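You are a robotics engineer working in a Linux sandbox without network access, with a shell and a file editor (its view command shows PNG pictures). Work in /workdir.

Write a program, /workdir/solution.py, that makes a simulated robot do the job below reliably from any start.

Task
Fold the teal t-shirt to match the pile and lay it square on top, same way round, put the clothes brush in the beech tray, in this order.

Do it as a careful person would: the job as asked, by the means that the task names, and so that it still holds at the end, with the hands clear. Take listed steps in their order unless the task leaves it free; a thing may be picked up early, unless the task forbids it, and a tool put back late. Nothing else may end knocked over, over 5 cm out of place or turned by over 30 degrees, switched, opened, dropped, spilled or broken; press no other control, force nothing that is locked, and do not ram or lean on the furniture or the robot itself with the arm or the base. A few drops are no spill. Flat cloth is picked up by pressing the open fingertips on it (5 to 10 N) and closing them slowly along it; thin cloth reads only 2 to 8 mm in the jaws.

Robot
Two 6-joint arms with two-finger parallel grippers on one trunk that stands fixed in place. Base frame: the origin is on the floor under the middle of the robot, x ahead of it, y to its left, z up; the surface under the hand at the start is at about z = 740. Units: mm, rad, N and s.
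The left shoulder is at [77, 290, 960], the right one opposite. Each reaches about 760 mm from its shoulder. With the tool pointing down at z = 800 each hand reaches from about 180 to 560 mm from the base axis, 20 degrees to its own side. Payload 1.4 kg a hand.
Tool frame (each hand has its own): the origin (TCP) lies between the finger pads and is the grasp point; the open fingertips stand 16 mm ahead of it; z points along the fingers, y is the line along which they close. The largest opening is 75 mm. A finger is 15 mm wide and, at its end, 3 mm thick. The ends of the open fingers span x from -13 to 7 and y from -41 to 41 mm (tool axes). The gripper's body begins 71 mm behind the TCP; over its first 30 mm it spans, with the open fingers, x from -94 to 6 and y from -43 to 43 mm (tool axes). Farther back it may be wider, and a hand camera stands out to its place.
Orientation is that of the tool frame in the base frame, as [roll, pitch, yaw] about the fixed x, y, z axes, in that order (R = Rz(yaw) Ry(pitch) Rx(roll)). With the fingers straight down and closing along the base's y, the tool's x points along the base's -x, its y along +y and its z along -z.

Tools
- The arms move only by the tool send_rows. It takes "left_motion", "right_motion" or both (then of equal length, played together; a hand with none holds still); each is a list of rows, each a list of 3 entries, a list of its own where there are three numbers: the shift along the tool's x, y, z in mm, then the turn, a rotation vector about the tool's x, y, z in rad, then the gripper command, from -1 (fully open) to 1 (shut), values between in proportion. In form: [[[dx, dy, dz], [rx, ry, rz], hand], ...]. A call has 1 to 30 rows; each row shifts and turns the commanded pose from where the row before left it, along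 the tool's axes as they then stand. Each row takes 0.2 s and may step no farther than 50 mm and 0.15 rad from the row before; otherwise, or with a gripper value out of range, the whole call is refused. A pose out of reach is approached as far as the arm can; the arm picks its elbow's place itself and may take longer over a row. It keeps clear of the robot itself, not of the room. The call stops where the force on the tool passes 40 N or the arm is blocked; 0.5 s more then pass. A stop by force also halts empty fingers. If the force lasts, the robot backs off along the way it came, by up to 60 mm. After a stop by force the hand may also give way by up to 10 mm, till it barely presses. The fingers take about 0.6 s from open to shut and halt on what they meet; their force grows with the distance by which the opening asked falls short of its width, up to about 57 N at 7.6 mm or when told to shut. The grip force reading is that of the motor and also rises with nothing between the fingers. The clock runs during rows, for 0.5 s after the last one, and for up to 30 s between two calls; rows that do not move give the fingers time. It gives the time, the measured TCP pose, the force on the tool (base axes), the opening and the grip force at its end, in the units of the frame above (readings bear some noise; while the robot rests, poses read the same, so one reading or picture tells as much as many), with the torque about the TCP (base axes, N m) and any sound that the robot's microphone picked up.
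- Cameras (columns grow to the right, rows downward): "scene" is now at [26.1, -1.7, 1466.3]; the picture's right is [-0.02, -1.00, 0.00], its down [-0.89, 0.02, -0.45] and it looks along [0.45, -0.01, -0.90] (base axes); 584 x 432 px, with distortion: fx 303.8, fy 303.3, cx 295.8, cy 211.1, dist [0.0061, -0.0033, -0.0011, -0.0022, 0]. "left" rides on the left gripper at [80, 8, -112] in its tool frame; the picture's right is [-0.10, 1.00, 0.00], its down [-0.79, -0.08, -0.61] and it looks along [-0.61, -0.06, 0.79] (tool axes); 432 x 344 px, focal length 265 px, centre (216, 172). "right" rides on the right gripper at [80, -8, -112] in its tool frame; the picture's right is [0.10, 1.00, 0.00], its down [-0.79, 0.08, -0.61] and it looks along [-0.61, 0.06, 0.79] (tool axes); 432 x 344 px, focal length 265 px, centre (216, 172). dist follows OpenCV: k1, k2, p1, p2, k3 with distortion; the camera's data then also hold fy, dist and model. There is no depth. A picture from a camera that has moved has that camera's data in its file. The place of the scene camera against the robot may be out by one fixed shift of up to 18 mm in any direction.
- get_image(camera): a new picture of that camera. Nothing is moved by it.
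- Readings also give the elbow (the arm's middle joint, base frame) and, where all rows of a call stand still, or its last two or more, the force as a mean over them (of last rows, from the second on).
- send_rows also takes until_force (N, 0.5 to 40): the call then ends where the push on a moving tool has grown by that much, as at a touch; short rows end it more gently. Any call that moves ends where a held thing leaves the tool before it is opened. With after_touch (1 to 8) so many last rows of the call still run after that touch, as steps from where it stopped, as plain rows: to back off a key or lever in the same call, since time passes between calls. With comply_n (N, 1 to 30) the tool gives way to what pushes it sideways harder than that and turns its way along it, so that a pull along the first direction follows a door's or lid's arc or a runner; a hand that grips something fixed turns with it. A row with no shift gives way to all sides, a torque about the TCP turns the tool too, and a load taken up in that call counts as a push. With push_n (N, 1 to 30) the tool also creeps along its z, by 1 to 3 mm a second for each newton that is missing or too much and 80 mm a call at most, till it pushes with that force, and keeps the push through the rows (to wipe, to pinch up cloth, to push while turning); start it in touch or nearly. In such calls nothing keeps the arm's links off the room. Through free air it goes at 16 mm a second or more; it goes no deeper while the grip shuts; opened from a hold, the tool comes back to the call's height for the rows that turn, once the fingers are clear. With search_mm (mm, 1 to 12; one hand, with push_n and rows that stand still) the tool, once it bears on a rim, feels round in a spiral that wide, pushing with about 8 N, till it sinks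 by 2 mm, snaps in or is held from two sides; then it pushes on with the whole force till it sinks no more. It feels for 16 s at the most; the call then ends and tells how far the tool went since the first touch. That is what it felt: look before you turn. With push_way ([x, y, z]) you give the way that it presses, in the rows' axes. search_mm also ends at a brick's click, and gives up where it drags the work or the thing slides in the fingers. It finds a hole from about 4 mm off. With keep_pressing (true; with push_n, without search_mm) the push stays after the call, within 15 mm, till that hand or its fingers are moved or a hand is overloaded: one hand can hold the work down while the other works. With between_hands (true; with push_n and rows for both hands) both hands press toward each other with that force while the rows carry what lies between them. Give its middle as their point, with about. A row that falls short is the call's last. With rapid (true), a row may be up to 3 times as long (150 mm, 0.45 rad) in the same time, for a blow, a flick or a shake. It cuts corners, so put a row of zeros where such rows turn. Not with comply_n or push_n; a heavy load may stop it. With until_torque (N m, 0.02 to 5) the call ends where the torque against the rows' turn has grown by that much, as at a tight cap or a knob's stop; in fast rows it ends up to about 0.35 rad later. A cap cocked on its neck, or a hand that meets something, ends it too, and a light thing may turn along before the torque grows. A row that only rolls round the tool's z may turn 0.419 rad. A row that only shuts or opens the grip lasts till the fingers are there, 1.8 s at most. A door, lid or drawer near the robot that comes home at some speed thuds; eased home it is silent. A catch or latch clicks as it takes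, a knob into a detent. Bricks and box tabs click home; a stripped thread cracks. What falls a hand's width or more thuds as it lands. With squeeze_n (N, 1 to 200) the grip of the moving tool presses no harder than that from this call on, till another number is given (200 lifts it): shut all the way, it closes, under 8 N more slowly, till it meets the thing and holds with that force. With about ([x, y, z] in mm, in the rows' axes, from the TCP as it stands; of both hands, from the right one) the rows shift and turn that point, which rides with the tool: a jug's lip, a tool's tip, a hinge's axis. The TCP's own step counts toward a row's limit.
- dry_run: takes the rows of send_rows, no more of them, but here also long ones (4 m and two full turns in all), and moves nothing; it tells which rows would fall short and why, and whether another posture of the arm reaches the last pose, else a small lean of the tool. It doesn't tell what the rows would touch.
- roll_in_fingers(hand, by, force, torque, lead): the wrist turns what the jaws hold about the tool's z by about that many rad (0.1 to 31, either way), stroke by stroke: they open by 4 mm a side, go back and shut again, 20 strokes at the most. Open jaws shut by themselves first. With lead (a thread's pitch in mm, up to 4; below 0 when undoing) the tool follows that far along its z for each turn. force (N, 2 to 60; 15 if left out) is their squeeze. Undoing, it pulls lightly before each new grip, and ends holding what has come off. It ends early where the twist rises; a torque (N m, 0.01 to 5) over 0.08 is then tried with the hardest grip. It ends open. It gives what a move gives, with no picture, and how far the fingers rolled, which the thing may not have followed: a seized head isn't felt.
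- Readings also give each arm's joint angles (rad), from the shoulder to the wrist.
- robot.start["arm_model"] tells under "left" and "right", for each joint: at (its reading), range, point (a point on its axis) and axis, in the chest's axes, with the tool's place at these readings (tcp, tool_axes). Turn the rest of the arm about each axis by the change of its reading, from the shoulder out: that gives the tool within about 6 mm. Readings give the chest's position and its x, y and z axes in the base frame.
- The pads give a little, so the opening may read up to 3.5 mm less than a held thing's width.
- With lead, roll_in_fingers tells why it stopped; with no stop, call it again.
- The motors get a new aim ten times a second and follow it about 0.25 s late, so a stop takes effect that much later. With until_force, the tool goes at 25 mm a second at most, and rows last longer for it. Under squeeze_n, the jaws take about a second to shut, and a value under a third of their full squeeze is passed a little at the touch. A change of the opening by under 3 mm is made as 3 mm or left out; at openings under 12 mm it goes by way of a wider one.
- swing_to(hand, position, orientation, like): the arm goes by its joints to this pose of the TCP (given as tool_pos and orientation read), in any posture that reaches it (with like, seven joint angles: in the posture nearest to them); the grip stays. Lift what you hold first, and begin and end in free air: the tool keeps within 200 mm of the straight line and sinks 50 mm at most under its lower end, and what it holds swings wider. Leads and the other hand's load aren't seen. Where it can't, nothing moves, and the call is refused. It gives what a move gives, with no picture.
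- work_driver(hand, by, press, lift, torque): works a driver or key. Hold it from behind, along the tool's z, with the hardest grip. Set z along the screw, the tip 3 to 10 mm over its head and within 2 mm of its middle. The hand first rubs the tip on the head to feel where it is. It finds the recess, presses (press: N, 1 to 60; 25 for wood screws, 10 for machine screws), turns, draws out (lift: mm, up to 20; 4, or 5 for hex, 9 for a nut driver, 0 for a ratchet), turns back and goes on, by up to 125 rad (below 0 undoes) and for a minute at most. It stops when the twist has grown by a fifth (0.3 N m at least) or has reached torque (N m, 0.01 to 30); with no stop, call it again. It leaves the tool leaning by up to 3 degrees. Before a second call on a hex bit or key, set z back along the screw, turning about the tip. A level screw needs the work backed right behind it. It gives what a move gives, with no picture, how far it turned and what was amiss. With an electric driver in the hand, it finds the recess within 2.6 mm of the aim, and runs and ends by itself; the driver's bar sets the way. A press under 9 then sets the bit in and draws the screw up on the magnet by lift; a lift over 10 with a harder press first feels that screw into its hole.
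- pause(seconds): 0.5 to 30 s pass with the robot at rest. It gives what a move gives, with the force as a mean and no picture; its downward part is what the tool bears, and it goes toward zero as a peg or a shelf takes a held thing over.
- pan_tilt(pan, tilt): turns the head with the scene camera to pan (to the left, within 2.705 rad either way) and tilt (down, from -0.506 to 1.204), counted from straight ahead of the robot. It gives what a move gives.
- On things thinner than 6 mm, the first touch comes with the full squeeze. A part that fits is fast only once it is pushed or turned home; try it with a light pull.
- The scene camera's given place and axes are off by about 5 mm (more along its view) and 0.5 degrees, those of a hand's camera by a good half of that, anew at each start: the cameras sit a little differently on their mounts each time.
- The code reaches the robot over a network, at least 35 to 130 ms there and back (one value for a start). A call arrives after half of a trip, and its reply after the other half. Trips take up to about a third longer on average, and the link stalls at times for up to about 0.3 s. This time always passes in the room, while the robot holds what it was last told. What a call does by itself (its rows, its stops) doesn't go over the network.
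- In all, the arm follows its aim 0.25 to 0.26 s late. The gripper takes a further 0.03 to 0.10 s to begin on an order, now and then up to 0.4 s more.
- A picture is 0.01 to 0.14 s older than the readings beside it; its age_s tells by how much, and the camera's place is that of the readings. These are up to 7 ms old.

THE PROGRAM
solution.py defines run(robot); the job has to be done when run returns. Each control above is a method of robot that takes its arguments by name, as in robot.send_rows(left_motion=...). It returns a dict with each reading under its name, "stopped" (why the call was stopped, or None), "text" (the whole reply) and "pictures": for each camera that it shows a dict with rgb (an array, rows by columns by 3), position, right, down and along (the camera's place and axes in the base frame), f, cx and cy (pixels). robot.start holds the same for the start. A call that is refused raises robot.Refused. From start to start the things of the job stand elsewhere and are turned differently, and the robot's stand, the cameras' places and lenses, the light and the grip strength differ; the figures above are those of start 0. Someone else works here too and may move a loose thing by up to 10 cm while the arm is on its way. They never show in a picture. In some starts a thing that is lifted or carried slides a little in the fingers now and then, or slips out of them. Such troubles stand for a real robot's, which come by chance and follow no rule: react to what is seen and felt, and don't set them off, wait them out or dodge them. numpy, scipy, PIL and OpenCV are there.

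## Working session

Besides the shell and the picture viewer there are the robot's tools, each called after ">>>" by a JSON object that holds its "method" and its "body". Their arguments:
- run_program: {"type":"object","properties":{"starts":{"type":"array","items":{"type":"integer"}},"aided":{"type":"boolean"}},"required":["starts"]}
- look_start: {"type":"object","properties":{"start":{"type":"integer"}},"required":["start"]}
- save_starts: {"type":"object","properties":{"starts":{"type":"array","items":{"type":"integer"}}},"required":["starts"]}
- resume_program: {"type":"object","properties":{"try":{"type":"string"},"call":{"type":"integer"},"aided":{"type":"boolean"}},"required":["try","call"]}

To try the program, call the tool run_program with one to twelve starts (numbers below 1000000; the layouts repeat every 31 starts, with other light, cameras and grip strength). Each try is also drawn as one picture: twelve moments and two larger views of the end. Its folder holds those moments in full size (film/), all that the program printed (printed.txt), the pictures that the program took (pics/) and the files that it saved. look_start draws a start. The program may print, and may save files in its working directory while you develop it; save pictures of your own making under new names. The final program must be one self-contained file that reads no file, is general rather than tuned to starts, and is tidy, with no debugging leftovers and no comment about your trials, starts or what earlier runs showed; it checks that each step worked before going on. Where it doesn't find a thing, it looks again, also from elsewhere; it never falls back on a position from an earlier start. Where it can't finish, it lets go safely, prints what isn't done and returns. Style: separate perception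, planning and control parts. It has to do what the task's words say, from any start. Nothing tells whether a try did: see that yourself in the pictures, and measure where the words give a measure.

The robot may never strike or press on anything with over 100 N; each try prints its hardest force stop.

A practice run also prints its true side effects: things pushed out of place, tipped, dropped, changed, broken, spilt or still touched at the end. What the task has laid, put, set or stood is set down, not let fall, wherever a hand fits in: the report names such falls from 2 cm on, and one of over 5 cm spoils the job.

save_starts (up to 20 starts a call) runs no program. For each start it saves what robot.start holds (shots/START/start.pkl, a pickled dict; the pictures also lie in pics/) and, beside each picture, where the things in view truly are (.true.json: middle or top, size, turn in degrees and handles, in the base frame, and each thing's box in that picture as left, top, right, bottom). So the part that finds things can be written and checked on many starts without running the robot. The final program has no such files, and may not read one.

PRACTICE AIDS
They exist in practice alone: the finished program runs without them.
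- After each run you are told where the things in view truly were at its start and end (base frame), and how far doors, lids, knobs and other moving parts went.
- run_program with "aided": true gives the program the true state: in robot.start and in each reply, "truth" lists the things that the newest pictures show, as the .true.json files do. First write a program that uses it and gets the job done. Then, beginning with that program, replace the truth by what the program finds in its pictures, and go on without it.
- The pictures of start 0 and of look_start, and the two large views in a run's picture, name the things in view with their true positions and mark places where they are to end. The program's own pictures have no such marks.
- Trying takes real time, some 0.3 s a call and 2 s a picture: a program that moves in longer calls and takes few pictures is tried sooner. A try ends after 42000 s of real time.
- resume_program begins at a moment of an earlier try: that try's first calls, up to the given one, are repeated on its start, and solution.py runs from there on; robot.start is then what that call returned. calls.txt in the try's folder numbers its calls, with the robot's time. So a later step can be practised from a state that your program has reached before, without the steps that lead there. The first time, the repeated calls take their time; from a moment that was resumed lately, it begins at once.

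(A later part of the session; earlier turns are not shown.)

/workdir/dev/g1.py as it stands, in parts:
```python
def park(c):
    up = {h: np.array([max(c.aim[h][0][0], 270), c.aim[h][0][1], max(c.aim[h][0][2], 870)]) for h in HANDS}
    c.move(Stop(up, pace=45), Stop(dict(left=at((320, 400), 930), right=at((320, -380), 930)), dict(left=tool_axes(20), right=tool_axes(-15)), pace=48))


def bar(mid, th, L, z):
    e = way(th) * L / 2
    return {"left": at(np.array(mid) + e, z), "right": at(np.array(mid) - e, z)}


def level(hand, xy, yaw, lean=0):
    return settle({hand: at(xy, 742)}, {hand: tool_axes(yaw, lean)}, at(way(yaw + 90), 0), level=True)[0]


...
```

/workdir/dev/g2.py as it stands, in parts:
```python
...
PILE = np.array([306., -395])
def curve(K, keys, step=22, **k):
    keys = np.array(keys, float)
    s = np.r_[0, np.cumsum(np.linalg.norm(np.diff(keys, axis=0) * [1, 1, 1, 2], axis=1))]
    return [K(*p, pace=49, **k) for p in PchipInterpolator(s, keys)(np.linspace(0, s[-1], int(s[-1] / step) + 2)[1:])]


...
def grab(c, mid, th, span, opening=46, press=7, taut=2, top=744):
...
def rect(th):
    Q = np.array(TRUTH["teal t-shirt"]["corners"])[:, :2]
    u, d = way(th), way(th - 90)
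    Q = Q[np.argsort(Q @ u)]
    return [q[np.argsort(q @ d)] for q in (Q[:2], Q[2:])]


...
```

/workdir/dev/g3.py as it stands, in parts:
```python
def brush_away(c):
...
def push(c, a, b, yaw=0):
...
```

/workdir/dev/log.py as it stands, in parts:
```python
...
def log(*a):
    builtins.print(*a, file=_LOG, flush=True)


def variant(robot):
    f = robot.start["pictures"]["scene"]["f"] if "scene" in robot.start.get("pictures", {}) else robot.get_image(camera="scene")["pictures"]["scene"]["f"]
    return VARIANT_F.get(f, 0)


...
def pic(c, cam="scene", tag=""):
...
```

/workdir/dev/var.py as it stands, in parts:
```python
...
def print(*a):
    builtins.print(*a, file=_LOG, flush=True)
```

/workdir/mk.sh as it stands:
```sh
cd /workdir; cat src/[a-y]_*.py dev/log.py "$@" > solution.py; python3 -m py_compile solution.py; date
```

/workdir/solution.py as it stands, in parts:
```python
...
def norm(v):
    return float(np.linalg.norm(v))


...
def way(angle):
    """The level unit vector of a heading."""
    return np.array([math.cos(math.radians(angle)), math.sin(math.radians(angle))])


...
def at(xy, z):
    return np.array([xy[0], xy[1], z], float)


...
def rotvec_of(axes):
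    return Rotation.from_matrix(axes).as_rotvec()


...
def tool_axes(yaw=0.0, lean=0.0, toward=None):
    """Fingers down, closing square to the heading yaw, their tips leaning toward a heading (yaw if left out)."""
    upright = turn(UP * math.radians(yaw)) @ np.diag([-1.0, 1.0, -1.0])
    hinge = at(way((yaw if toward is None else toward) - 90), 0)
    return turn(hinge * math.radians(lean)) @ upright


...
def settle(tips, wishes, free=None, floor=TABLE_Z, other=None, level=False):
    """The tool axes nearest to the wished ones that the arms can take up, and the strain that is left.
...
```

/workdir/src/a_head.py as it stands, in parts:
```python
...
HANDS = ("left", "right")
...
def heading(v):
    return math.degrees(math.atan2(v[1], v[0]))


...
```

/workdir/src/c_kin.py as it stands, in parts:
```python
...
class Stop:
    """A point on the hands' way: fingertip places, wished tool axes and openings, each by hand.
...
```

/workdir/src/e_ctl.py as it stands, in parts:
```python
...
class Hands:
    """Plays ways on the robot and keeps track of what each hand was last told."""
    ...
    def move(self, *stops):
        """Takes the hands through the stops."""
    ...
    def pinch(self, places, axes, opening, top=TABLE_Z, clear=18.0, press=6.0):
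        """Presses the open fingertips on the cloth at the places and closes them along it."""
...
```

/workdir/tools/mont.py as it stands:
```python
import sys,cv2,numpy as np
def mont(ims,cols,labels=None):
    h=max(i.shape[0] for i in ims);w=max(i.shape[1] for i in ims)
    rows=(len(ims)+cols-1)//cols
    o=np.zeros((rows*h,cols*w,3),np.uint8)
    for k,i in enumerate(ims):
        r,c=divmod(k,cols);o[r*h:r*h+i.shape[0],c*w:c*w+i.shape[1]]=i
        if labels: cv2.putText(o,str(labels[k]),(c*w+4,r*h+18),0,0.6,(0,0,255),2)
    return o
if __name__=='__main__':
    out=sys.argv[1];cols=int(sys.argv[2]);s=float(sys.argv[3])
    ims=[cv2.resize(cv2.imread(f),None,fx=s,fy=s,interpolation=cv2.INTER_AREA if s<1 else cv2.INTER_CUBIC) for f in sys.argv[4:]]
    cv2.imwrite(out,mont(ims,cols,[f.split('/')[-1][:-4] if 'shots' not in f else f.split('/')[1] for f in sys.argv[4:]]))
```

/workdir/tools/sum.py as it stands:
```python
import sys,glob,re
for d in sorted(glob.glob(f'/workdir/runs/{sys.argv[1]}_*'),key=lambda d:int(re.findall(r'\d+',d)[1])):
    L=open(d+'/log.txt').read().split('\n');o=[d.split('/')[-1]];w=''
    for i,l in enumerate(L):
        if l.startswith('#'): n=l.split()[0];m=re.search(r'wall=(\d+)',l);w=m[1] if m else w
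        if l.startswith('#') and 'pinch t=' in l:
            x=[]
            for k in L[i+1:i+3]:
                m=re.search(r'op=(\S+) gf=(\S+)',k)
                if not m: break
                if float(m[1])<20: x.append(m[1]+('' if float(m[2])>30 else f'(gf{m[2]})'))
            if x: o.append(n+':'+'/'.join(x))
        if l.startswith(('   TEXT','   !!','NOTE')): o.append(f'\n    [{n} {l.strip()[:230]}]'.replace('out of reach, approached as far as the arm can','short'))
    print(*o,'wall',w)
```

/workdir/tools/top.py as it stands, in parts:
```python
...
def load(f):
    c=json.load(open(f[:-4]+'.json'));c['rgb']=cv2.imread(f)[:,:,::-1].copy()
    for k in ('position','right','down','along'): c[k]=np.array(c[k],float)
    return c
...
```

View /workdir/v/a.png

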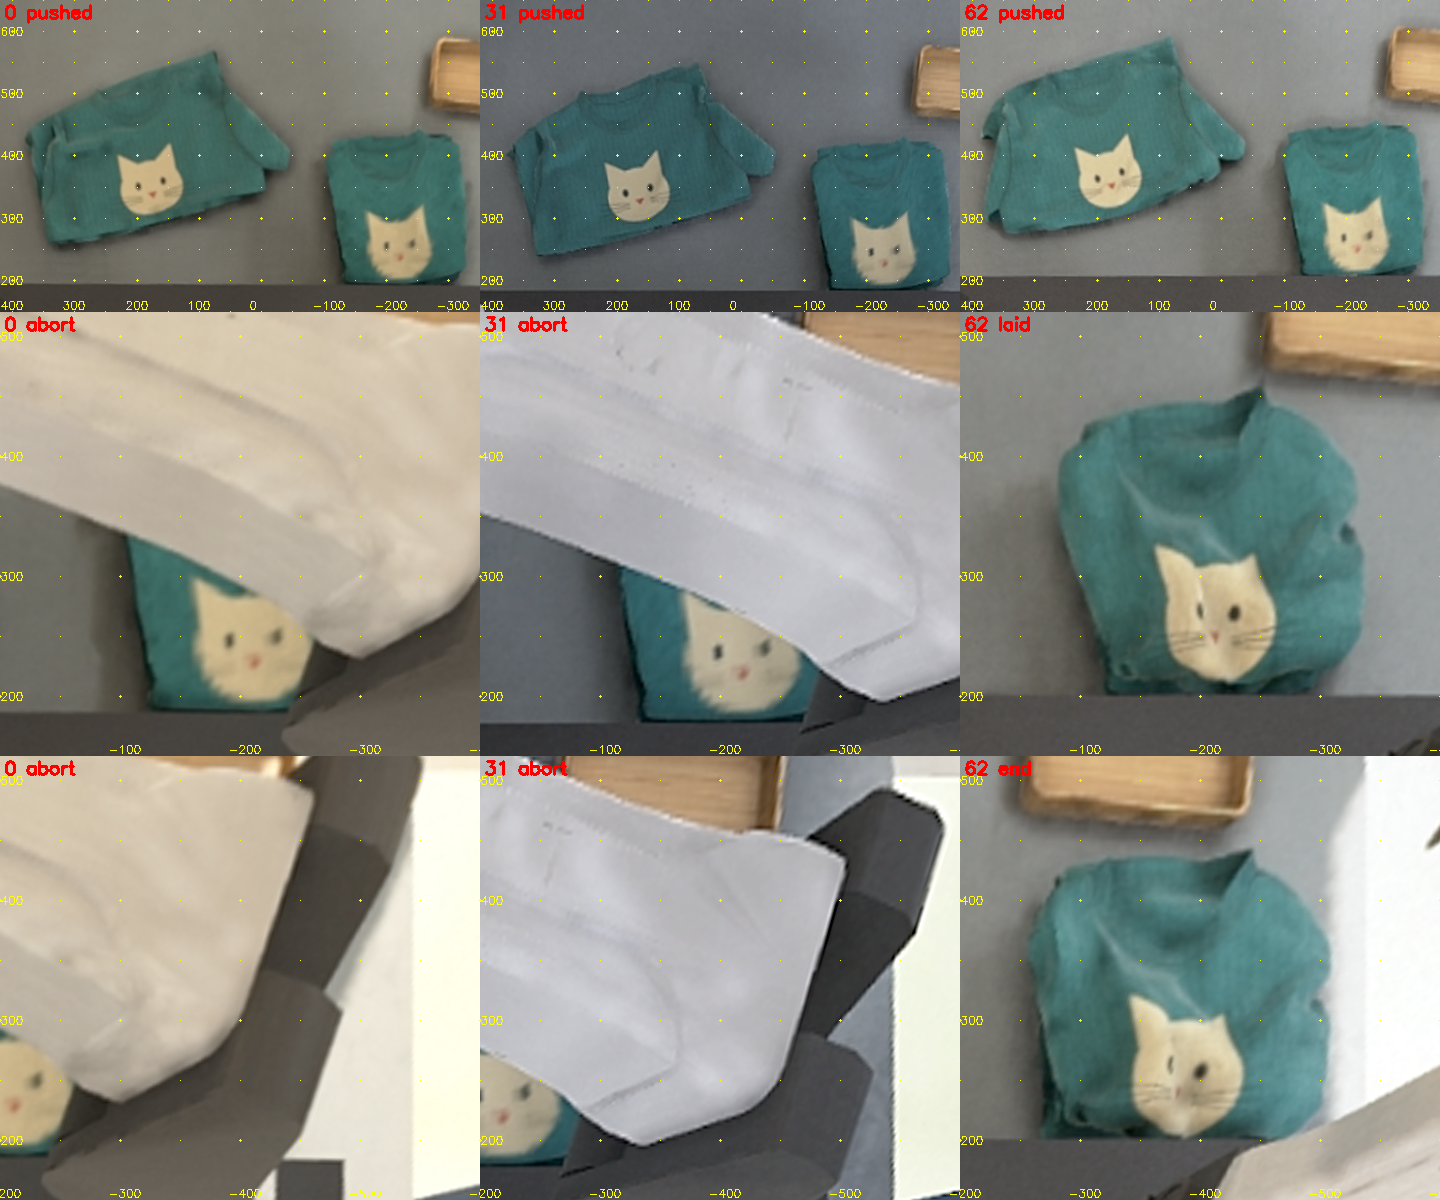

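```bash
cd /workdir && sed -n '/^#19/,$p' runs/019_start62/log.txt | cut -c1-190; python3 - <<'E'
import sys,glob,cv2
sys.path.insert(0,'tools')
from mont import mont
F=sorted(glob.glob('runs/019_start62/film/*.png'));print(F)
E
```

```text
#19 wrap_on>pinch t=57.6 wall=203 
    l tip=[440. 301. 773.] err=[-3.  2.  4.] rot=1 z=[-0.18 -0.11 -0.98] y=[-0.25  0.97 -0.06] F=[-2.  0.  0.] op=44.7 gf=0
    r tip=[305. 266. 773.] err=[1. 0. 4.] rot=0 z=[ 0.31  0.41 -0.86] y=[-0.72  0.69  0.07] F=[-1. -4.  1.] op=47.6 gf=0
#20 wrap_on>pinch t=63.0 wall=276 
    l tip=[442. 303. 745.] err=[-4.  3. 18.] rot=1 z=[-0.23 -0.08 -0.97] y=[-0.25  0.97 -0.02] F=[3. 0. 7.] op=4.3 gf=57
    r tip=[308. 275. 755.] err=[16. 37. 56.] rot=9 z=[ 0.35  0.41 -0.84] y=[-0.72  0.69  0.03] F=[ 1.  3. 10.] op=2.0 gf=57
#21 wrap_on t=67.2 wall=312 
    l tip=[443. 198. 976.] err=[-2.  2. -4.] rot=2 z=[ 0.15 -0.42 -0.89] y=[-0.08  0.9  -0.44] F=[2. 1. 0.] op=4.1 gf=57
    r tip=[311. 167. 975.] err=[ 2.  1. -5.] rot=1 z=[ 0.49  0.21 -0.84] y=[-0.14  0.98  0.16] F=[3. 7. 1.] op=1.7 gf=57
#22 wrap_on t=70.9 wall=335 
    l tip=[ 358.  -92. 1186.] err=[-3.  3. -5.] rot=1 z=[ 0.57 -0.51 -0.64] y=[ 0.28  0.85 -0.44] F=[ 2. -2.  3.] op=4.1 gf=57
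    r tip=[ 222.  -93. 1189.] err=[ 1.  2. -2.] rot=1 z=[ 0.81  0.21 -0.55] y=[-0.15  0.98  0.15] F=[0. 1. 2.] op=1.7 gf=57
#23 pic scene hang
   truth c [294, -102, 1056] own [[369, -52, 1120], [342, -32, 944], [329, -146, 854], [262, -87, 1104]] neck [397, -104, 1124] top 1209.0 open 0.14 cor [[250, -190], [419, -114], [342, -32]
#24 wrap_on t=75.7 wall=370 
    l tip=[ 360. -361.  963.] err=[-1.  5. -3.] rot=2 z=[ 0.31 -0.83 -0.46] y=[ 0.26  0.54 -0.8 ] F=[-2.  3.  1.] op=3.8 gf=57
    r tip=[ 225. -365.  969.] err=[4. 1. 3.] rot=1 z=[ 0.32 -0.46 -0.83] y=[ 0.12  0.89 -0.45] F=[-0.  2.  1.] op=1.7 gf=57
#25 wrap_on t=81.0 wall=417 
    l tip=[ 358. -112.  816.] err=[ -3. -15.  15.] rot=36 z=[-0.14 -0.49 -0.86] y=[-0.22  0.86 -0.46] F=[-3.  2. -0.] op=3.8 gf=57
    r tip=[ 223. -111.  812.] err=[  2. -14.  11.] rot=17 z=[-0.06 -0.   -1.  ] y=[-0.06  1.    0.  ] F=[-0. -2.  1.] op=1.7 gf=57
   TEXT ['left hand out of reach, approached as far as the arm can: row 21 (row 21: the arm would meet the other arm; short by 1.0 mm and 0.14 rad)', 'right hand out of reach, approached as 
#26 wrap_on t=82.8 wall=431 
    l tip=[ 358. -111.  815.] err=[ -3. -44. -76.] rot=15 z=[-0.14 -0.49 -0.86] y=[-0.23  0.86 -0.45] F=[-3.  2. -0.] op=6.1 gf=2
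    r tip=[ 222. -111.  812.] err=[  1. -44. -79.] rot=22 z=[-0.07 -0.01 -1.  ] y=[-0.06  1.   -0.01] F=[-2. -2. -1.] op=5.5 gf=0
   TEXT ['left hand out of reach, approached as far as the arm can: row 1 (row 1: the arm would meet the other arm; short by 3.0 mm and 0.087 rad)', 'right hand out of reach, approached as f
#27 wrap_on t=83.6 wall=436 
    l tip=[ 358. -111.  815.] err=[ -62. -261. -115.] rot=33 z=[-0.14 -0.49 -0.86] y=[-0.23  0.86 -0.45] F=[-4.  2. -0.] op=29.9 gf=0
   TEXT ['left hand out of reach, approached as far as the arm can: row 1 (row 1: the arm would meet the other arm; short by 20.0 mm and 0.122 rad)']
#28 wrap_on t=86.6 wall=450 
    l tip=[319. 400. 930.] err=[-1.  0.  0.] rot=1 z=[-0.01  0.01 -1.  ] y=[-0.35  0.94  0.01] F=[-2. -1. -1.] op=29.9 gf=0
    r tip=[ 303. -478.  959.] err=[ 3.  2. -1.] rot=0 z=[-0.01 -0.   -1.  ] y=[ 0.57  0.82 -0.01] F=[-2.  3. -1.] op=30.4 gf=0
#29 pic scene laid
   truth c [290, -220, 800] own [[391, -195, 784], [369, -190, 783], [310, -222, 782], [257, -178, 817]] neck [407, -193, 796] top 841.0 open 0.27 cor [[224, -329], [391, -302], [369, -88], 
#30 push t=92.4 wall=454 
    r tip=[326. -45. 756.] err=[0. 5. 4.] rot=1 z=[-0.   -0.16 -0.99] y=[-1.  0.  0.] F=[-1.  1.  1.] op=75.1 gf=0
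#31 push t=96.6 wall=476 
    r tip=[ 310. -271.  746.] err=[ 4.  8. -5.] rot=1 z=[-0.01 -0.15 -0.99] y=[-1.   -0.    0.01] F=[ 2.  2. -3.] op=75.1 gf=0
#32 push t=98.3 wall=484 
    r tip=[ 304. -244.  874.] err=[-2.  1. -6.] rot=1 z=[-0.01 -0.1  -0.99] y=[-1.   -0.01  0.01] F=[ 0.  0. -1.] op=75.1 gf=0
#33 away t=102.7 wall=487 
    l tip=[319. 400. 930.] err=[-1.  0.  0.] rot=1 z=[-0.01  0.01 -1.  ] y=[-0.35  0.94  0.01] F=[-0. -1. -1.] op=29.9 gf=0
    r tip=[ 303. -478.  959.] err=[ 3.  2. -1.] rot=1 z=[-0.01 -0.01 -1.  ] y=[ 0.56  0.83 -0.01] F=[-4.  3. -1.] op=75.1 gf=0
#34 pic scene end
   truth c [278, -386, 800] own [[382, -373, 784], [361, -366, 783], [299, -392, 782], [251, -341, 817]] neck [398, -373, 797] top 841.0 open 0.27 cor [[201, -488], [370, -480], [400, -290],
['runs/019_start62/film/00_0s.png', 'runs/019_start62/film/01_9s.png', 'runs/019_start62/film/02_15s.png', 'runs/019_start62/film/03_30s.png', 'runs/019_start62/film/04_40s.png', 'runs/019_start62/film/05_53s.png', 'runs/019_start62/film/06_63s.png', 'runs/019_start62/film/07_71s.png', 'runs/019_start62/film/08_87s.png', 'runs/019_start62/film/09_92s.png', 'runs/019_start62/film/10_98s.png', 'runs/019_start62/film/11_103s.png']
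```

View /workdir/runs/019_start62/film.png

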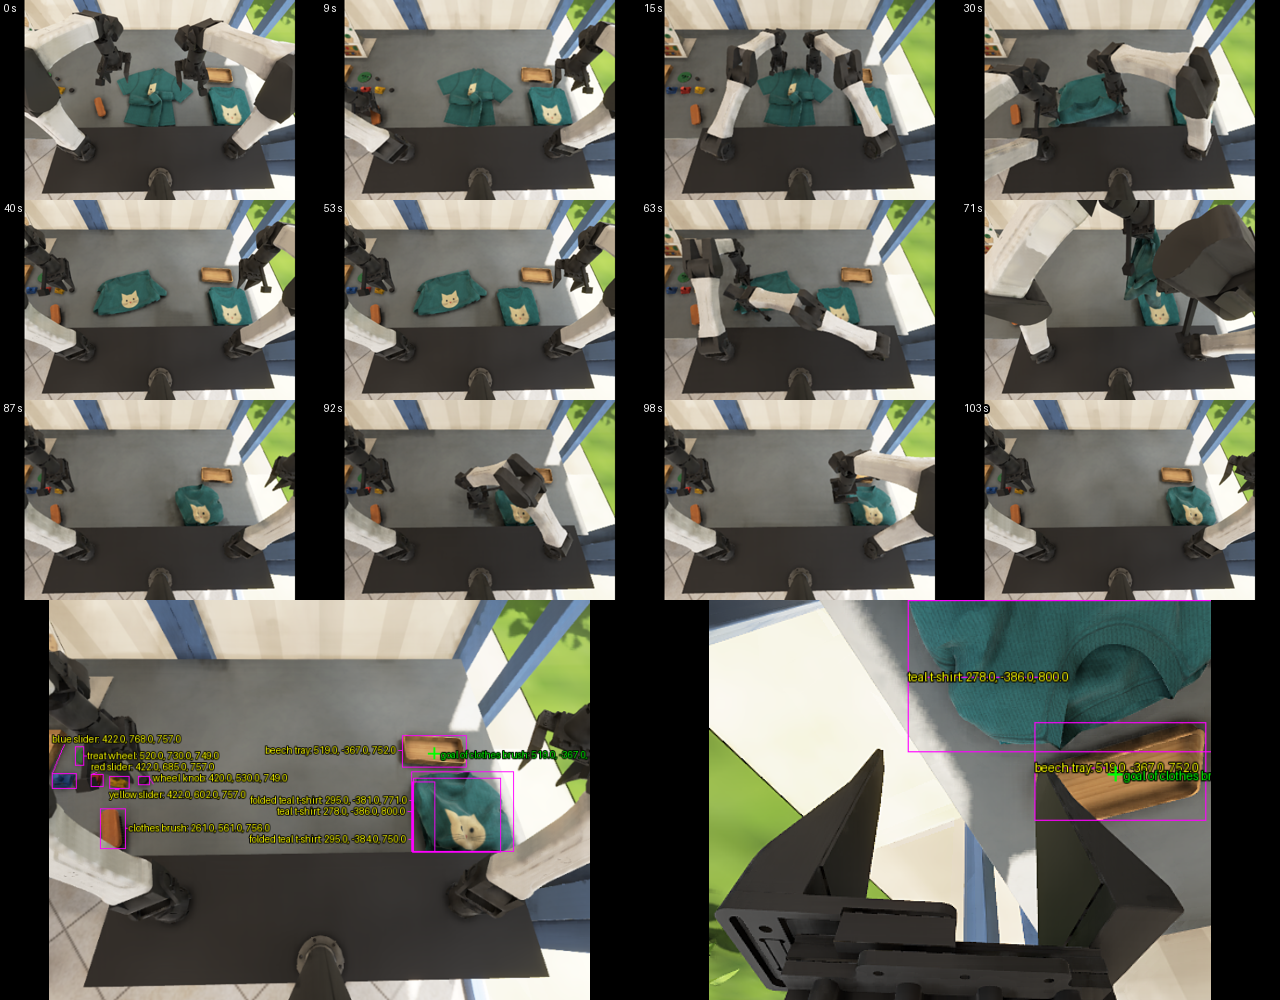

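```bash
cd /workdir
cat > /tmp/k.py <<'E'
import sys;sys.path.insert(0,'/workdir')
from solution import *
def show(R,W): return ' '.join(f"{h[0]}{np.degrees(norm(rotvec_of(R[h]@W[h].T))):3.0f}" for h in R)
for yl,ll in ((-90,30),(90,10)):
 print('left yaw',yl,'lean',ll)
 for cx in (320,360,411):
  for cy in (-280,-200,-120,-40):
    o=[]
    for psi in (0,25,50,75,90):
        n=way(psi+90);c=np.array([cx,cy])
        tips=dict(left=at(c+112*n,751),right=at(c-112*n,751))
        W=dict(left=tool_axes(psi+yl,ll,psi-90),right=tool_axes(psi-90,8,psi+90))
        R,bad=settle(tips,W,None,level=True)
        o.append(('!' if bad>.04 else ' ')+show(R,W))
    print(cx,cy,' |'.join(o))
print('flip end')
for cx in (330,370,411):
  for cy in (-280,-200,-120,-40):
    o=[]
    for psi in (60,70,80,90):
        n=way(psi+90);c=np.array([cx,cy])-115*way(psi)
        tips=dict(left=at(c+88*n,800),right=at(c-88*n,800))
        W=dict(left=tool_axes(psi-90,10),right=tool_axes(psi-80,10))
        R,bad=settle(tips,W,at(n,0),781)
        o.append(('!' if bad>.04 else ' ')+show(R,W))
    print(cx,cy,' |'.join(o))
E
python3 /tmp/k.py; python3 - <<'E'
import json,glob
for k in range(20):
    T={}
    for f in glob.glob(f'/workdir/shots/{k}/pics/*.true.json'):
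        for t in json.load(open(f))['things']:
            if t['name']=='folded teal t-shirt' and t['centre'][2]<760: continue
            T[t['name']]=t
    p=T['folded teal t-shirt']['centre']
    print(k,[(n,int(t['centre'][0]-p[0]),int(t['centre'][1]-p[1])) for n,t in T.items() if not any(w in n for w in('shirt','brush','tray'))])
E
```

```text
left yaw -90 lean 30
320 -280  l  0 r  0 | l  0 r  0 | l 36 r  0 |!l 47 r  7 |!l 60 r 15
320 -200  l  0 r  0 | l  0 r  0 | l 36 r  0 |!l 53 r  6 |!l 60 r 22
320 -120  l  0 r  0 | l  0 r  0 | l 36 r  0 |!l 62 r  4 |!l 61 r 17
320 -40  l  0 r  0 | l  0 r  0 | l 36 r  0 | l 63 r  7 |!l 63 r 23
360 -280  l  0 r  0 | l  0 r  0 | l 18 r  0 |!l 42 r  9 |!l 45 r 17
360 -200  l  0 r  0 | l  0 r  0 | l 18 r  0 | l 48 r 13 |!l 49 r 21
360 -120  l  0 r  0 | l  0 r  0 | l 18 r  0 | l 45 r 11 |!l 46 r 21
360 -40  l  0 r  0 | l  0 r  0 | l 18 r  0 | l 45 r  9 |!l 47 r 19
411 -280  l  0 r  0 | l  0 r  0 | l  0 r  0 | l 29 r 11 |!l 40 r 22
411 -200  l  0 r  0 | l  0 r  0 | l  0 r  0 | l 25 r  8 | l 42 r 29
411 -120  l  0 r  0 | l  0 r  0 | l  0 r  0 | l 22 r  8 | l 31 r 36
411 -40  l  0 r  0 | l  0 r  0 | l  0 r  0 | l 22 r 13 | l 35 r 30
left yaw 90 lean 10
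320 -280  l 29 r  0 |!l 41 r  0 |!l 50 r  0 |!l 60 r  3 |!l 60 r 10
320 -200  l 23 r  0 |!l 51 r  0 | l 50 r  3 | l 44 r 13 |!l 46 r 21
320 -120  l 15 r  0 | l 47 r  0 |!l 49 r  2 | l 48 r 12 | l 44 r 19
320 -40  l  6 r  0 | l 34 r  0 |!l 48 r  3 | l 53 r 17 | l 47 r 20
360 -280  l 26 r  0 |!l 46 r  0 | l 35 r  0 |!l 25 r 40 |!l 25 r 35
360 -200  l 20 r  0 |!l 52 r  0 | l 38 r  0 | l 25 r 26 | l 23 r 50
360 -120  l 12 r  0 | l 41 r  0 | l 41 r  0 | l 27 r  5 | l 23 r 41
360 -40  l  3 r  0 | l 31 r  0 |!l 41 r  0 | l 32 r  1 | l 25 r 37
411 -280  l 23 r  0 |!l 47 r  0 | l 36 r  0 |!l 10 r 39 |!l 16 r 45
411 -200  l 16 r  0 | l 49 r  0 | l 39 r  0 | l 11 r  7 | l  8 r 38
411 -120  l  9 r  0 | l 37 r  0 | l 42 r  0 | l 14 r  5 | l  5 r 12
411 -40  l  0 r  0 | l 28 r  0 |!l 42 r  0 | l 18 r 13 | l  7 r 21
flip end
330 -280 !l 60 r 57 |!l 63 r 57 |!l 66 r 34 | l 66 r  0
330 -200  l 45 r  1 | l 48 r  0 | l 48 r  0 | l 45 r  0
330 -120  l 24 r 21 | l 26 r 18 | l 41 r 46 | l 26 r 13
330 -40  l 21 r 31 |!l 21 r 23 | l 33 r 43 | l 18 r 26
370 -280 !l 62 r  0 | l 61 r  0 | l 66 r  0 | l 71 r  0
370 -200  l 38 r  2 | l 41 r  1 | l 42 r  0 | l 41 r  0
370 -120  l 21 r 12 | l 25 r 22 | l 27 r 18 | l 21 r 12
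370 -40  l 27 r 22 | l 26 r 37 | l 36 r 30 | l 17 r 26
411 -280  l 42 r  1 | l 49 r  0 | l 55 r  0 | l 59 r  0
411 -200  l 23 r 14 | l 29 r  8 | l 32 r  6 | l 35 r  3
411 -120  l 18 r 18 | l 20 r 19 | l 22 r 14 | l 18 r 17
411 -40  l 15 r 19 | l 12 r 26 | l 19 r 23 | l 19 r 19
0 []
1 []
2 []
3 []
4 []
5 []
6 [('wheel knob', 110, 884)]
7 [('wheel knob', 113, 884), ('yellow slider', 115, 956), ('red slider', 115, 1039), ('stop peg', 188, 984), ('blue slider', 115, 1122)]
8 [('wheel knob', 113, 872), ('yellow slider', 115, 944), ('red slider', 115, 1027), ('stop peg', 188, 972)]
9 [('wheel knob', 108, 873), ('yellow slider', 110, 945), ('red slider', 110, 1028), ('stop peg', 183, 973), ('blue slider', 110, 1111), ('treat wheel', 208, 1073)]
10 []
11 []
12 [('wheel knob', 109, 946)]
13 []
14 [('wheel knob', 109, 891)]
15 [('wheel knob', 119, 900)]
16 [('wheel knob', 113, 906), ('yellow slider', 115, 978), ('red slider', 115, 1061), ('stop peg', 188, 1006), ('blue slider', 115, 1144), ('treat wheel', 213, 1106)]
17 []
18 [('wheel knob', 115, 877), ('yellow slider', 117, 949), ('red slider', 117, 1032), ('stop peg', 190, 977), ('blue slider', 117, 1115), ('treat wheel', 215, 1077)]
19 [('wheel knob', 108, 905)]
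```

```bash
cd /workdir && cat > dev/g4.py <<'E'


def japan(c, hem, th, W=210, taper=0, L=432):
    """hem: middle of the hem edge, th: heading of the strip's axis"""
    p = np.array([222., 119 - taper / 2])
    c.pinch({"right": p}, level("right", p, 5), 38)
    c.move(Stop({"right": at(p + (18, -4), 775)}, pace=15), Stop({"right": at(p + (43, -24), 790)}, {"right": tool_axes(15, 35, 80)}))
    p = np.array([559., 92 + (W - 210) / 2])
    c.pinch({"left": p}, level("left", p, 0), 38)
    u, d = way(th), way(th - 90)
    end = dict(left=hem + (18 + L) * u - (W / 2 - 3) * d, right=hem + 18 * u - ((W - taper) / 2 - 3) * d)
    w = dict(left=W - 210, right=W - taper - 210)
    mid = (end["left"] + end["right"]) / 2
    A = lambda l, r: dict(left=l, right=r)
    K = lambda s, z, a, f=1, **k: Stop({h: at(end[h] + (s + f * w[h]) * d, z + f * w[h]) for h in HANDS}, A(tool_axes(th - 5, a, th - 90), tool_axes(th + 5, a, th - 90)), free=at(u, 0), **k)
    c.move(Stop({"left": at(p, 800)}, pace=20),
           Stop(bar((425, 90), 15, 360, 840), A(tool_axes(15, 15, 0), tool_axes(25, 30, 60))),
           Stop(bar((420, 110), 42, 405, 940), A(tool_axes(40, 20, 0), tool_axes(45, 20, 30))),
           Stop(bar((np.array([420, 110]) + mid + 65 * d) / 2, (42 + th) / 2 + 4, L - 4, 1060), A(tool_axes(th / 2 + 20, 35, 0), tool_axes(th / 2 + 35, 30, 0))),
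           K(72, 1140, 45, 0.5), K(12, 1150, 45, 0.5, pace=15))
    c.move(K(37, 1110, 42, 0.7, pace=15), K(187, 1011, 35, pace=22), K(273, 925, 35, pace=22))
    c.move(K(136, 855, 30, 0.5, pace=20), K(25, 772, 20, 0, pace=20), K(0, 752, 20, 0, pace=10))
    c.move(K(-3, 758, 20, 0, opening=30, rows=3), K(-15, 780, 10, 0, pace=10), K(-5, 830, 0, 0))
    park(c)
    global FAKE
    FAKE = [at(hem + a * u + b * d, 742) for a in (0, 455) for b in (-105, 105)]
    pic(c, tag="strip")


def flip(c, th, goal, H, uf=220, inset=16, top=781):
    a, b = rect(th)
    th0, th = th, heading(b.mean(0) - a.mean(0))
    u = way(th)
    W = (norm(a[1] - a[0]) + norm(b[1] - b[0])) / 2
    log("NOTE strip", round(th, 1), a.mean(0), round(norm(a[1] - a[0])), round(norm(b[1] - b[0])))
    K, m, L = grab(c, a.mean(0) + uf * u, th, W - 2 * inset, opening=42)
    D = goal - m
    F = lambda t, h: (*(m + t * D), 740 + h, th + t * (th0 - th))
    e = top - 740
    c.move(K(*F(0.01, 25), pace=10), *curve(K, [F(0.01, 25), F(0.2, 0.8 * H), F(0.5, H), F(0.78, max(0.8 * H, e + 32)), F(1, e + 22)], 20))
    c.move(K(*F(1, e + 24), opening=32, rows=3, floor=top), K(*F(1.012, e + 55), L=L + 20, pace=10), K(*F(0.96, e + 95), L=L + 40))
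    park(c)
    pic(c, tag="laid")
E
cat > dev/e14.py <<'E'


def run(robot):
    v = variant(robot)
    log("variant", v)
    c = Hands(robot)
    try:
        park(c)
        brush_away(c)
        japan(c, np.array([325., -20]), 87, *[(210, 0), (216, 40)][v // 3 % 2])
        push(c, PILE, np.array([320., -128]), -6)
        park(c)
        pic(c, tag="pushed")
        flip(c, 87, np.array([314., -252]), [78, 110, 145][v % 3])
        for y in (-330, -420):
            c.move(Stop({"right": at((430, y), 860)}, {"right": tool_axes(110, 40)}, 75))
        pic(c, "right")
    except Trouble:
        pic(c, tag="abort")
E
sh mk.sh dev/g1.py dev/g2.py dev/g3.py dev/g4.py dev/e14.py; python3 tools/fake.py 0 93 | grep -E "!!|Error|laid|line"
```

```text
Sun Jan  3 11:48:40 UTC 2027
   !! GAP call 23 9 [245. 205. 737.] [415. 177. 702.]
   !! GAP call 24 15 [244. 202. 745.] [418. 182. 722.]
#27 pic scene laid
   !! GAP call 53 9 [245. 205. 737.] [415. 177. 702.]
   !! GAP call 54 15 [244. 202. 745.] [418. 182. 722.]
#57 pic scene laid
```

```bash
cd /workdir && sed -i 's/tool_axes(110, 40)/tool_axes(95, 28)/; s/for y in (-330, -420)/for y in (-330,)/; s/at((430, y), 860)/at((380, y), 850)/' dev/e14.py; sh mk.sh dev/g1.py dev/g2.py dev/g3.py dev/g4.py dev/e14.py; python3 tools/fake.py 0 | grep -E "!!|Error|laid|line"
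```

```text
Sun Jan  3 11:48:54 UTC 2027
   !! GAP call 23 9 [245. 205. 737.] [415. 177. 702.]
   !! GAP call 24 15 [244. 202. 745.] [418. 182. 722.]
#27 pic scene laid
```

>>> {"method": "run_program", "body": {"starts": [0,31,62,93,124,155], "aided": true}}

```text
start 0: the program ran to its end; ended at 97 s after 30 calls; force stops 1, the hardest at 40 N; side effects: tee pile was pushed out of place; picture: runs/020_start0/film.png
truly, at the start (base frame, mm): teal t-shirt middle [384.0, 37.0, 747.0], its own corners (two of the hem, then the upper outer ends) [[220.0, 198.0, 742.0], [202.0, -86.0, 742.0], [418.0, -202.0, 743.0], [496.0, 262.0, 743.0]], the middle of its top edge [573.0, 9.0, 746.0], 67% lying open; clothes brush middle [303.0, 333.0, 756.0], turned 114.0 degrees; tee tray top [519.0, -367.0, 745.0], turned -95.0 degrees; folded teal t-shirt middle [306.0, -395.0, 771.0], turned -91.0 degrees; folded teal t-shirt middle [303.0, -392.0, 750.0], turned -93.0 degrees
truly, at the end (base frame, mm): teal t-shirt middle [338.0, -153.0, 792.0], its own corners (two of the hem, then the upper outer ends) [[297.0, -56.0, 787.0], [404.0, -87.0, 791.0], [294.0, -90.0, 792.0], [397.0, -102.0, 797.0]], the middle of its top edge [369.0, -30.0, 763.0], 30% lying open; clothes brush middle [261.0, 558.0, 756.0], turned 114.0 degrees; tee tray top [519.0, -367.0, 745.0], turned -95.0 degrees; beech tray middle [519.0, -367.0, 752.0], turned -95.0 degrees; folded teal t-shirt middle [333.0, -143.0, 771.0], turned -91.0 degrees; folded teal t-shirt middle [329.0, -148.0, 750.0], turned -93.0 degrees; wheel knob middle [420.0, 530.0, 749.0], turned -90.0 degrees; yellow slider middle [422.0, 602.0, 757.0], turned -102.0 degrees; stop peg middle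 [495.0, 630.0, 755.0], turned -90.0 degrees; red slider middle [422.0, 685.0, 757.0], turned -82.0 degrees; blue slider middle [422.0, 768.0, 757.0], turned -85.0 degrees; treat wheel middle [520.0, 730.0, 749.0], turned -90.0 degrees

start 31: the program ran to its end; ended at 95 s after 30 calls; force stops 0; side effects: tee pile was pushed out of place; picture: runs/020_start31/film.png
truly, at the start (base frame, mm): teal t-shirt middle [384.0, 37.0, 747.0], its own corners (two of the hem, then the upper outer ends) [[220.0, 198.0, 742.0], [202.0, -86.0, 742.0], [418.0, -202.0, 743.0], [496.0, 262.0, 743.0]], the middle of its top edge [573.0, 9.0, 746.0], 67% lying open; clothes brush middle [303.0, 333.0, 756.0], turned 114.0 degrees; tee tray top [519.0, -367.0, 745.0], turned -95.0 degrees; folded teal t-shirt middle [306.0, -395.0, 771.0], turned -91.0 degrees; folded teal t-shirt middle [303.0, -392.0, 750.0], turned -93.0 degrees; beech tray middle [519.0, -367.0, 752.0], turned -95.0 degrees
truly, at the end (base frame, mm): teal t-shirt middle [336.0, -151.0, 791.0], its own corners (two of the hem, then the upper outer ends) [[295.0, -55.0, 789.0], [411.0, -81.0, 790.0], [304.0, -82.0, 788.0], [384.0, -96.0, 794.0]], the middle of its top edge [360.0, -28.0, 764.0], 30% lying open; clothes brush middle [259.0, 560.0, 756.0], turned 114.0 degrees; tee tray top [519.0, -367.0, 745.0], turned -95.0 degrees; beech tray middle [519.0, -367.0, 752.0], turned -95.0 degrees; folded teal t-shirt middle [322.0, -140.0, 771.0], turned -90.0 degrees; folded teal t-shirt middle [319.0, -137.0, 750.0], turned -91.0 degrees; wheel knob middle [420.0, 530.0, 749.0], turned -90.0 degrees; yellow slider middle [422.0, 602.0, 757.0], turned -102.0 degrees;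 stop peg middle [495.0, 630.0, 755.0], turned -90.0 degrees; red slider middle [422.0, 685.0, 757.0], turned -82.0 degrees; blue slider middle [422.0, 768.0, 757.0], turned -85.0 degrees; treat wheel middle [520.0, 730.0, 749.0], turned -90.0 degrees

start 62: the program ran to its end; ended at 95 s after 30 calls; force stops 0; side effects: tee pile was pushed out of place; picture: runs/020_start62/film.png
truly, at the start (base frame, mm): teal t-shirt middle [384.0, 37.0, 747.0], its own corners (two of the hem, then the upper outer ends) [[220.0, 198.0, 742.0], [202.0, -86.0, 742.0], [418.0, -202.0, 743.0], [496.0, 262.0, 743.0]], the middle of its top edge [573.0, 9.0, 746.0], 67% lying open; clothes brush middle [303.0, 333.0, 756.0], turned 114.0 degrees; tee tray top [519.0, -367.0, 745.0], turned -95.0 degrees; folded teal t-shirt middle [306.0, -395.0, 771.0], turned -91.0 degrees; folded teal t-shirt middle [303.0, -392.0, 750.0], turned -93.0 degrees; beech tray middle [519.0, -367.0, 752.0], turned -95.0 degrees; wheel knob middle [420.0, 530.0, 749.0], turned -90.0 degrees
truly, at the end (base frame, mm): teal t-shirt middle [332.0, -150.0, 791.0], its own corners (two of the hem, then the upper outer ends) [[284.0, -62.0, 788.0], [396.0, -80.0, 789.0], [312.0, -75.0, 788.0], [370.0, -90.0, 794.0]], the middle of its top edge [353.0, -21.0, 765.0], 32% lying open; clothes brush middle [260.0, 560.0, 756.0], turned 114.0 degrees; tee tray top [519.0, -367.0, 745.0], turned -95.0 degrees; beech tray middle [519.0, -367.0, 752.0], turned -95.0 degrees; folded teal t-shirt middle [320.0, -137.0, 771.0], turned -89.0 degrees; folded teal t-shirt middle [316.0, -138.0, 750.0], turned -92.0 degrees; wheel knob middle [420.0, 530.0, 749.0], turned -90.0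 degrees; yellow slider middle [422.0, 602.0, 757.0], turned -102.0 degrees; stop peg middle [495.0, 630.0, 755.0], turned -90.0 degrees; red slider middle [422.0, 685.0, 757.0], turned -82.0 degrees; blue slider middle [422.0, 768.0, 757.0], turned -85.0 degrees; treat wheel middle [520.0, 730.0, 749.0], turned -90.0 degrees

start 93: the program ran to its end; ended at 94 s after 29 calls; force stops 0; side effects: tee pile was pushed out of place; picture: runs/020_start93/film.png
truly, at the start (base frame, mm): teal t-shirt middle [384.0, 37.0, 747.0], its own corners (two of the hem, then the upper outer ends) [[220.0, 198.0, 742.0], [202.0, -86.0, 742.0], [418.0, -202.0, 743.0], [496.0, 262.0, 743.0]], the middle of its top edge [573.0, 9.0, 746.0], 67% lying open; clothes brush middle [303.0, 333.0, 756.0], turned 114.0 degrees; tee tray top [519.0, -367.0, 745.0], turned -95.0 degrees; folded teal t-shirt middle [306.0, -395.0, 771.0], turned -91.0 degrees; folded teal t-shirt middle [303.0, -392.0, 750.0], turned -93.0 degrees; beech tray middle [519.0, -367.0, 752.0], turned -95.0 degrees
truly, at the end (base frame, mm): teal t-shirt middle [331.0, -149.0, 792.0], its own corners (two of the hem, then the upper outer ends) [[337.0, -88.0, 790.0], [369.0, -80.0, 790.0], [290.0, -82.0, 794.0], [385.0, -76.0, 796.0]], the middle of its top edge [363.0, -29.0, 757.0], 28% lying open; clothes brush middle [259.0, 558.0, 756.0], turned 114.0 degrees; tee tray top [519.0, -367.0, 745.0], turned -95.0 degrees; beech tray middle [519.0, -367.0, 752.0], turned -95.0 degrees; folded teal t-shirt middle [315.0, -158.0, 771.0], turned -92.0 degrees; folded teal t-shirt middle [312.0, -137.0, 750.0], turned -93.0 degrees; wheel knob middle [420.0, 530.0, 749.0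], turned -90.0 degrees; yellow slider middle [422.0, 602.0, 757.0], turned -102.0 degrees; red slider middle [422.0, 685.0, 757.0], turned -82.0 degrees; blue slider middle [422.0, 768.0, 757.0], turned -85.0 degrees; treat wheel middle [520.0, 730.0, 749.0], turned -90.0 degrees

start 124: the program ran to its end; ended at 101 s after 29 calls; force stops 0; side effects: tee pile was pushed out of place; picture: runs/020_start124/film.png
truly, at the start (base frame, mm): teal t-shirt middle [384.0, 37.0, 747.0], its own corners (two of the hem, then the upper outer ends) [[220.0, 198.0, 742.0], [202.0, -86.0, 742.0], [418.0, -202.0, 743.0], [496.0, 262.0, 743.0]], the middle of its top edge [573.0, 9.0, 746.0], 67% lying open; clothes brush middle [303.0, 333.0, 756.0], turned 114.0 degrees; tee tray top [519.0, -367.0, 745.0], turned -95.0 degrees; folded teal t-shirt middle [306.0, -395.0, 771.0], turned -91.0 degrees; folded teal t-shirt middle [303.0, -392.0, 750.0], turned -93.0 degrees; beech tray middle [519.0, -367.0, 752.0], turned -95.0 degrees; wheel knob middle [420.0, 530.0, 749.0], turned -90.0 degrees
truly, at the end (base frame, mm): teal t-shirt middle [335.0, -151.0, 792.0], its own corners (two of the hem, then the upper outer ends) [[341.0, -90.0, 789.0], [384.0, -87.0, 789.0], [296.0, -79.0, 794.0], [384.0, -71.0, 792.0]], the middle of its top edge [368.0, -28.0, 762.0], 29% lying open; clothes brush middle [257.0, 558.0, 756.0], turned 114.0 degrees; tee tray top [519.0, -367.0, 745.0], turned -95.0 degrees; beech tray middle [519.0, -367.0, 752.0], turned -95.0 degrees; folded teal t-shirt middle [324.0, -142.0, 771.0], turned -91.0 degrees; folded teal t-shirt middle [319.0, -146.0, 750.0], turned -92.0 degrees; wheel knob middle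 [420.0, 530.0, 749.0], turned -90.0 degrees; yellow slider middle [422.0, 602.0, 757.0], turned -102.0 degrees; red slider middle [422.0, 685.0, 757.0], turned -82.0 degrees; blue slider middle [422.0, 768.0, 757.0], turned -85.0 degrees; treat wheel middle [520.0, 730.0, 749.0], turned -90.0 degrees

start 155: the program ran to its end; ended at 97 s after 30 calls; force stops 0; side effects: tee pile was pushed out of place; picture: runs/020_start155/film.png
truly, at the start (base frame, mm): teal t-shirt middle [384.0, 37.0, 747.0], its own corners (two of the hem, then the upper outer ends) [[220.0, 198.0, 742.0], [202.0, -86.0, 742.0], [418.0, -202.0, 743.0], [496.0, 262.0, 743.0]], the middle of its top edge [573.0, 9.0, 746.0], 67% lying open; clothes brush middle [303.0, 333.0, 756.0], turned 114.0 degrees; tee tray top [519.0, -367.0, 745.0], turned -95.0 degrees; folded teal t-shirt middle [306.0, -395.0, 771.0], turned -91.0 degrees; folded teal t-shirt middle [303.0, -392.0, 750.0], turned -93.0 degrees; beech tray middle [519.0, -367.0, 752.0], turned -95.0 degrees
truly, at the end (base frame, mm): teal t-shirt middle [328.0, -153.0, 794.0], its own corners (two of the hem, then the upper outer ends) [[334.0, -78.0, 790.0], [378.0, -71.0, 788.0], [308.0, -100.0, 790.0], [394.0, -83.0, 797.0]], the middle of its top edge [367.0, -27.0, 777.0], 27% lying open; clothes brush middle [373.0, 363.0, 756.0], turned 118.0 degrees; tee tray top [519.0, -367.0, 745.0], turned -95.0 degrees; beech tray middle [519.0, -367.0, 752.0], turned -95.0 degrees; folded teal t-shirt middle [324.0, -138.0, 771.0], turned -90.0 degrees; folded teal t-shirt middle [320.0, -139.0, 750.0], turned -92.0 degrees; wheel knob middle [420.0, 530.0, 749.0], turned -90.0 degrees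; yellow slider middle [422.0, 602.0, 757.0], turned -102.0 degrees; stop peg middle [495.0, 630.0, 755.0], turned -90.0 degrees; red slider middle [422.0, 685.0, 757.0], turned -82.0 degrees; blue slider middle [422.0, 768.0, 757.0], turned -85.0 degrees; treat wheel middle [520.0, 730.0, 749.0], turned -90.0 degrees
```

```bash
cd /workdir; python3 tools/sum.py 020 | cut -c1-260; for d in runs/020*; do grep -A1 "laid" $d/log.txt | tail -1; done; python3 tools/raw.py 020 pushed:180,500,-280,480,750 laid:180,470,-300,40,795 -w 600 -c 3
```

```text
020_start0 #6:3.1 #9:2.7 
    [#18 TEXT ['stops so far: 1, the hardest at 40 N', 'stopped in row 23 (right hand): the force on the tool passed its limit at 40 N (the readings are from after the stop); the commanded pose is now the measured one']] 
    [#19 TEXT ['stops so far: 1, the hardest at 40 N']] 
    [#20 TEXT ['stops so far: 1, the hardest at 40 N']] 
    [#21 TEXT ['stops so far: 1, the hardest at 40 N']] 
    [#22 NOTE strip 88.0 [331.  -18.5] 229 207] 
    [#23 TEXT ['stops so far: 1, the hardest at 40 N']] #24:2.4/3.1 
    [#24 TEXT ['stops so far: 1, the hardest at 40 N']] 
    [#25 TEXT ['stops so far: 1, the hardest at 40 N']] 
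    [#26 TEXT ['stops so far: 1, the hardest at 40 N']] 
    [#27 TEXT ['stops so far: 1, the hardest at 40 N']] 
    [#29 TEXT ['stops so far: 1, the hardest at 40 N']] wall 851
020_start31 #6:3.2 #9:2.7 
    [#21 NOTE strip 88.0 [330.5 -18.5] 228 203] #23:3.2/3.5 wall 836
020_start62 #6:3.2 #9:2.9 
    [#21 NOTE strip 87.0 [324.5 -19.5] 208 204] #23:2.6/3.2 wall 816
020_start93 #6:3.2 #9:2.5 
    [#21 NOTE strip 88.9 [334.5 -23.5] 185 216] #23:2.3/3.6 wall 817
020_start124 #6:3.1 #9:2.5 
    [#21 NOTE strip 88.9 [335. -24.] 186 209] #23:2.8/3.6 wall 928
020_start155 #6:3.0 #9:2.4 
    [#21 NOTE strip 90.8 [334.5 -12.5] 183 171] #23:3.0/3.3 
    [#23 !! strain 0.12 {'left': [258.0, 206.0, 765.0], 'right': [407.0, 208.0, 765.0]}] wall 875
   truth c [338, -153, 792] own [[297, -56, 787], [404, -87, 791], [294, -90, 792], [397, -102, 797]] neck [369, -30, 763] top 815.0 open 0.3 cor [[411, -278], [469, -44], [258, -24], [217, -250]]
   truth c [335, -151, 792] own [[341, -90, 789], [384, -87, 789], [296, -79, 794], [384, -71, 792]] neck [368, -28, 762] top 819.0 open 0.29 cor [[398, -280], [467, -38], [245, -24], [222, -249]]
   truth c [328, -153, 794] own [[334, -78, 790], [378, -71, 788], [308, -100, 790], [394, -83, 797]] neck [367, -27, 777] top 818.0 open 0.27 cor [[381, -283], [450, -38], [246, -29], [221, -254]]
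   truth c [336, -151, 791] own [[295, -55, 789], [411, -81, 790], [304, -82, 788], [384, -96, 794]] neck [360, -28, 764] top 813.0 open 0.3 cor [[397, -282], [463, -37], [241, -30], [211, -250]]
   truth c [332, -150, 791] own [[284, -62, 788], [396, -80, 789], [312, -75, 788], [370, -90, 794]] neck [353, -21, 765] top 815.0 open 0.32 cor [[399, -275], [464, -38], [245, -15], [209, -249]]
   truth c [331, -149, 792] own [[337, -88, 790], [369, -80, 790], [290, -82, 794], [385, -76, 796]] neck [363, -29, 757] top 817.0 open 0.28 cor [[399, -276], [458, -38], [242, -24], [210, -247]]
```

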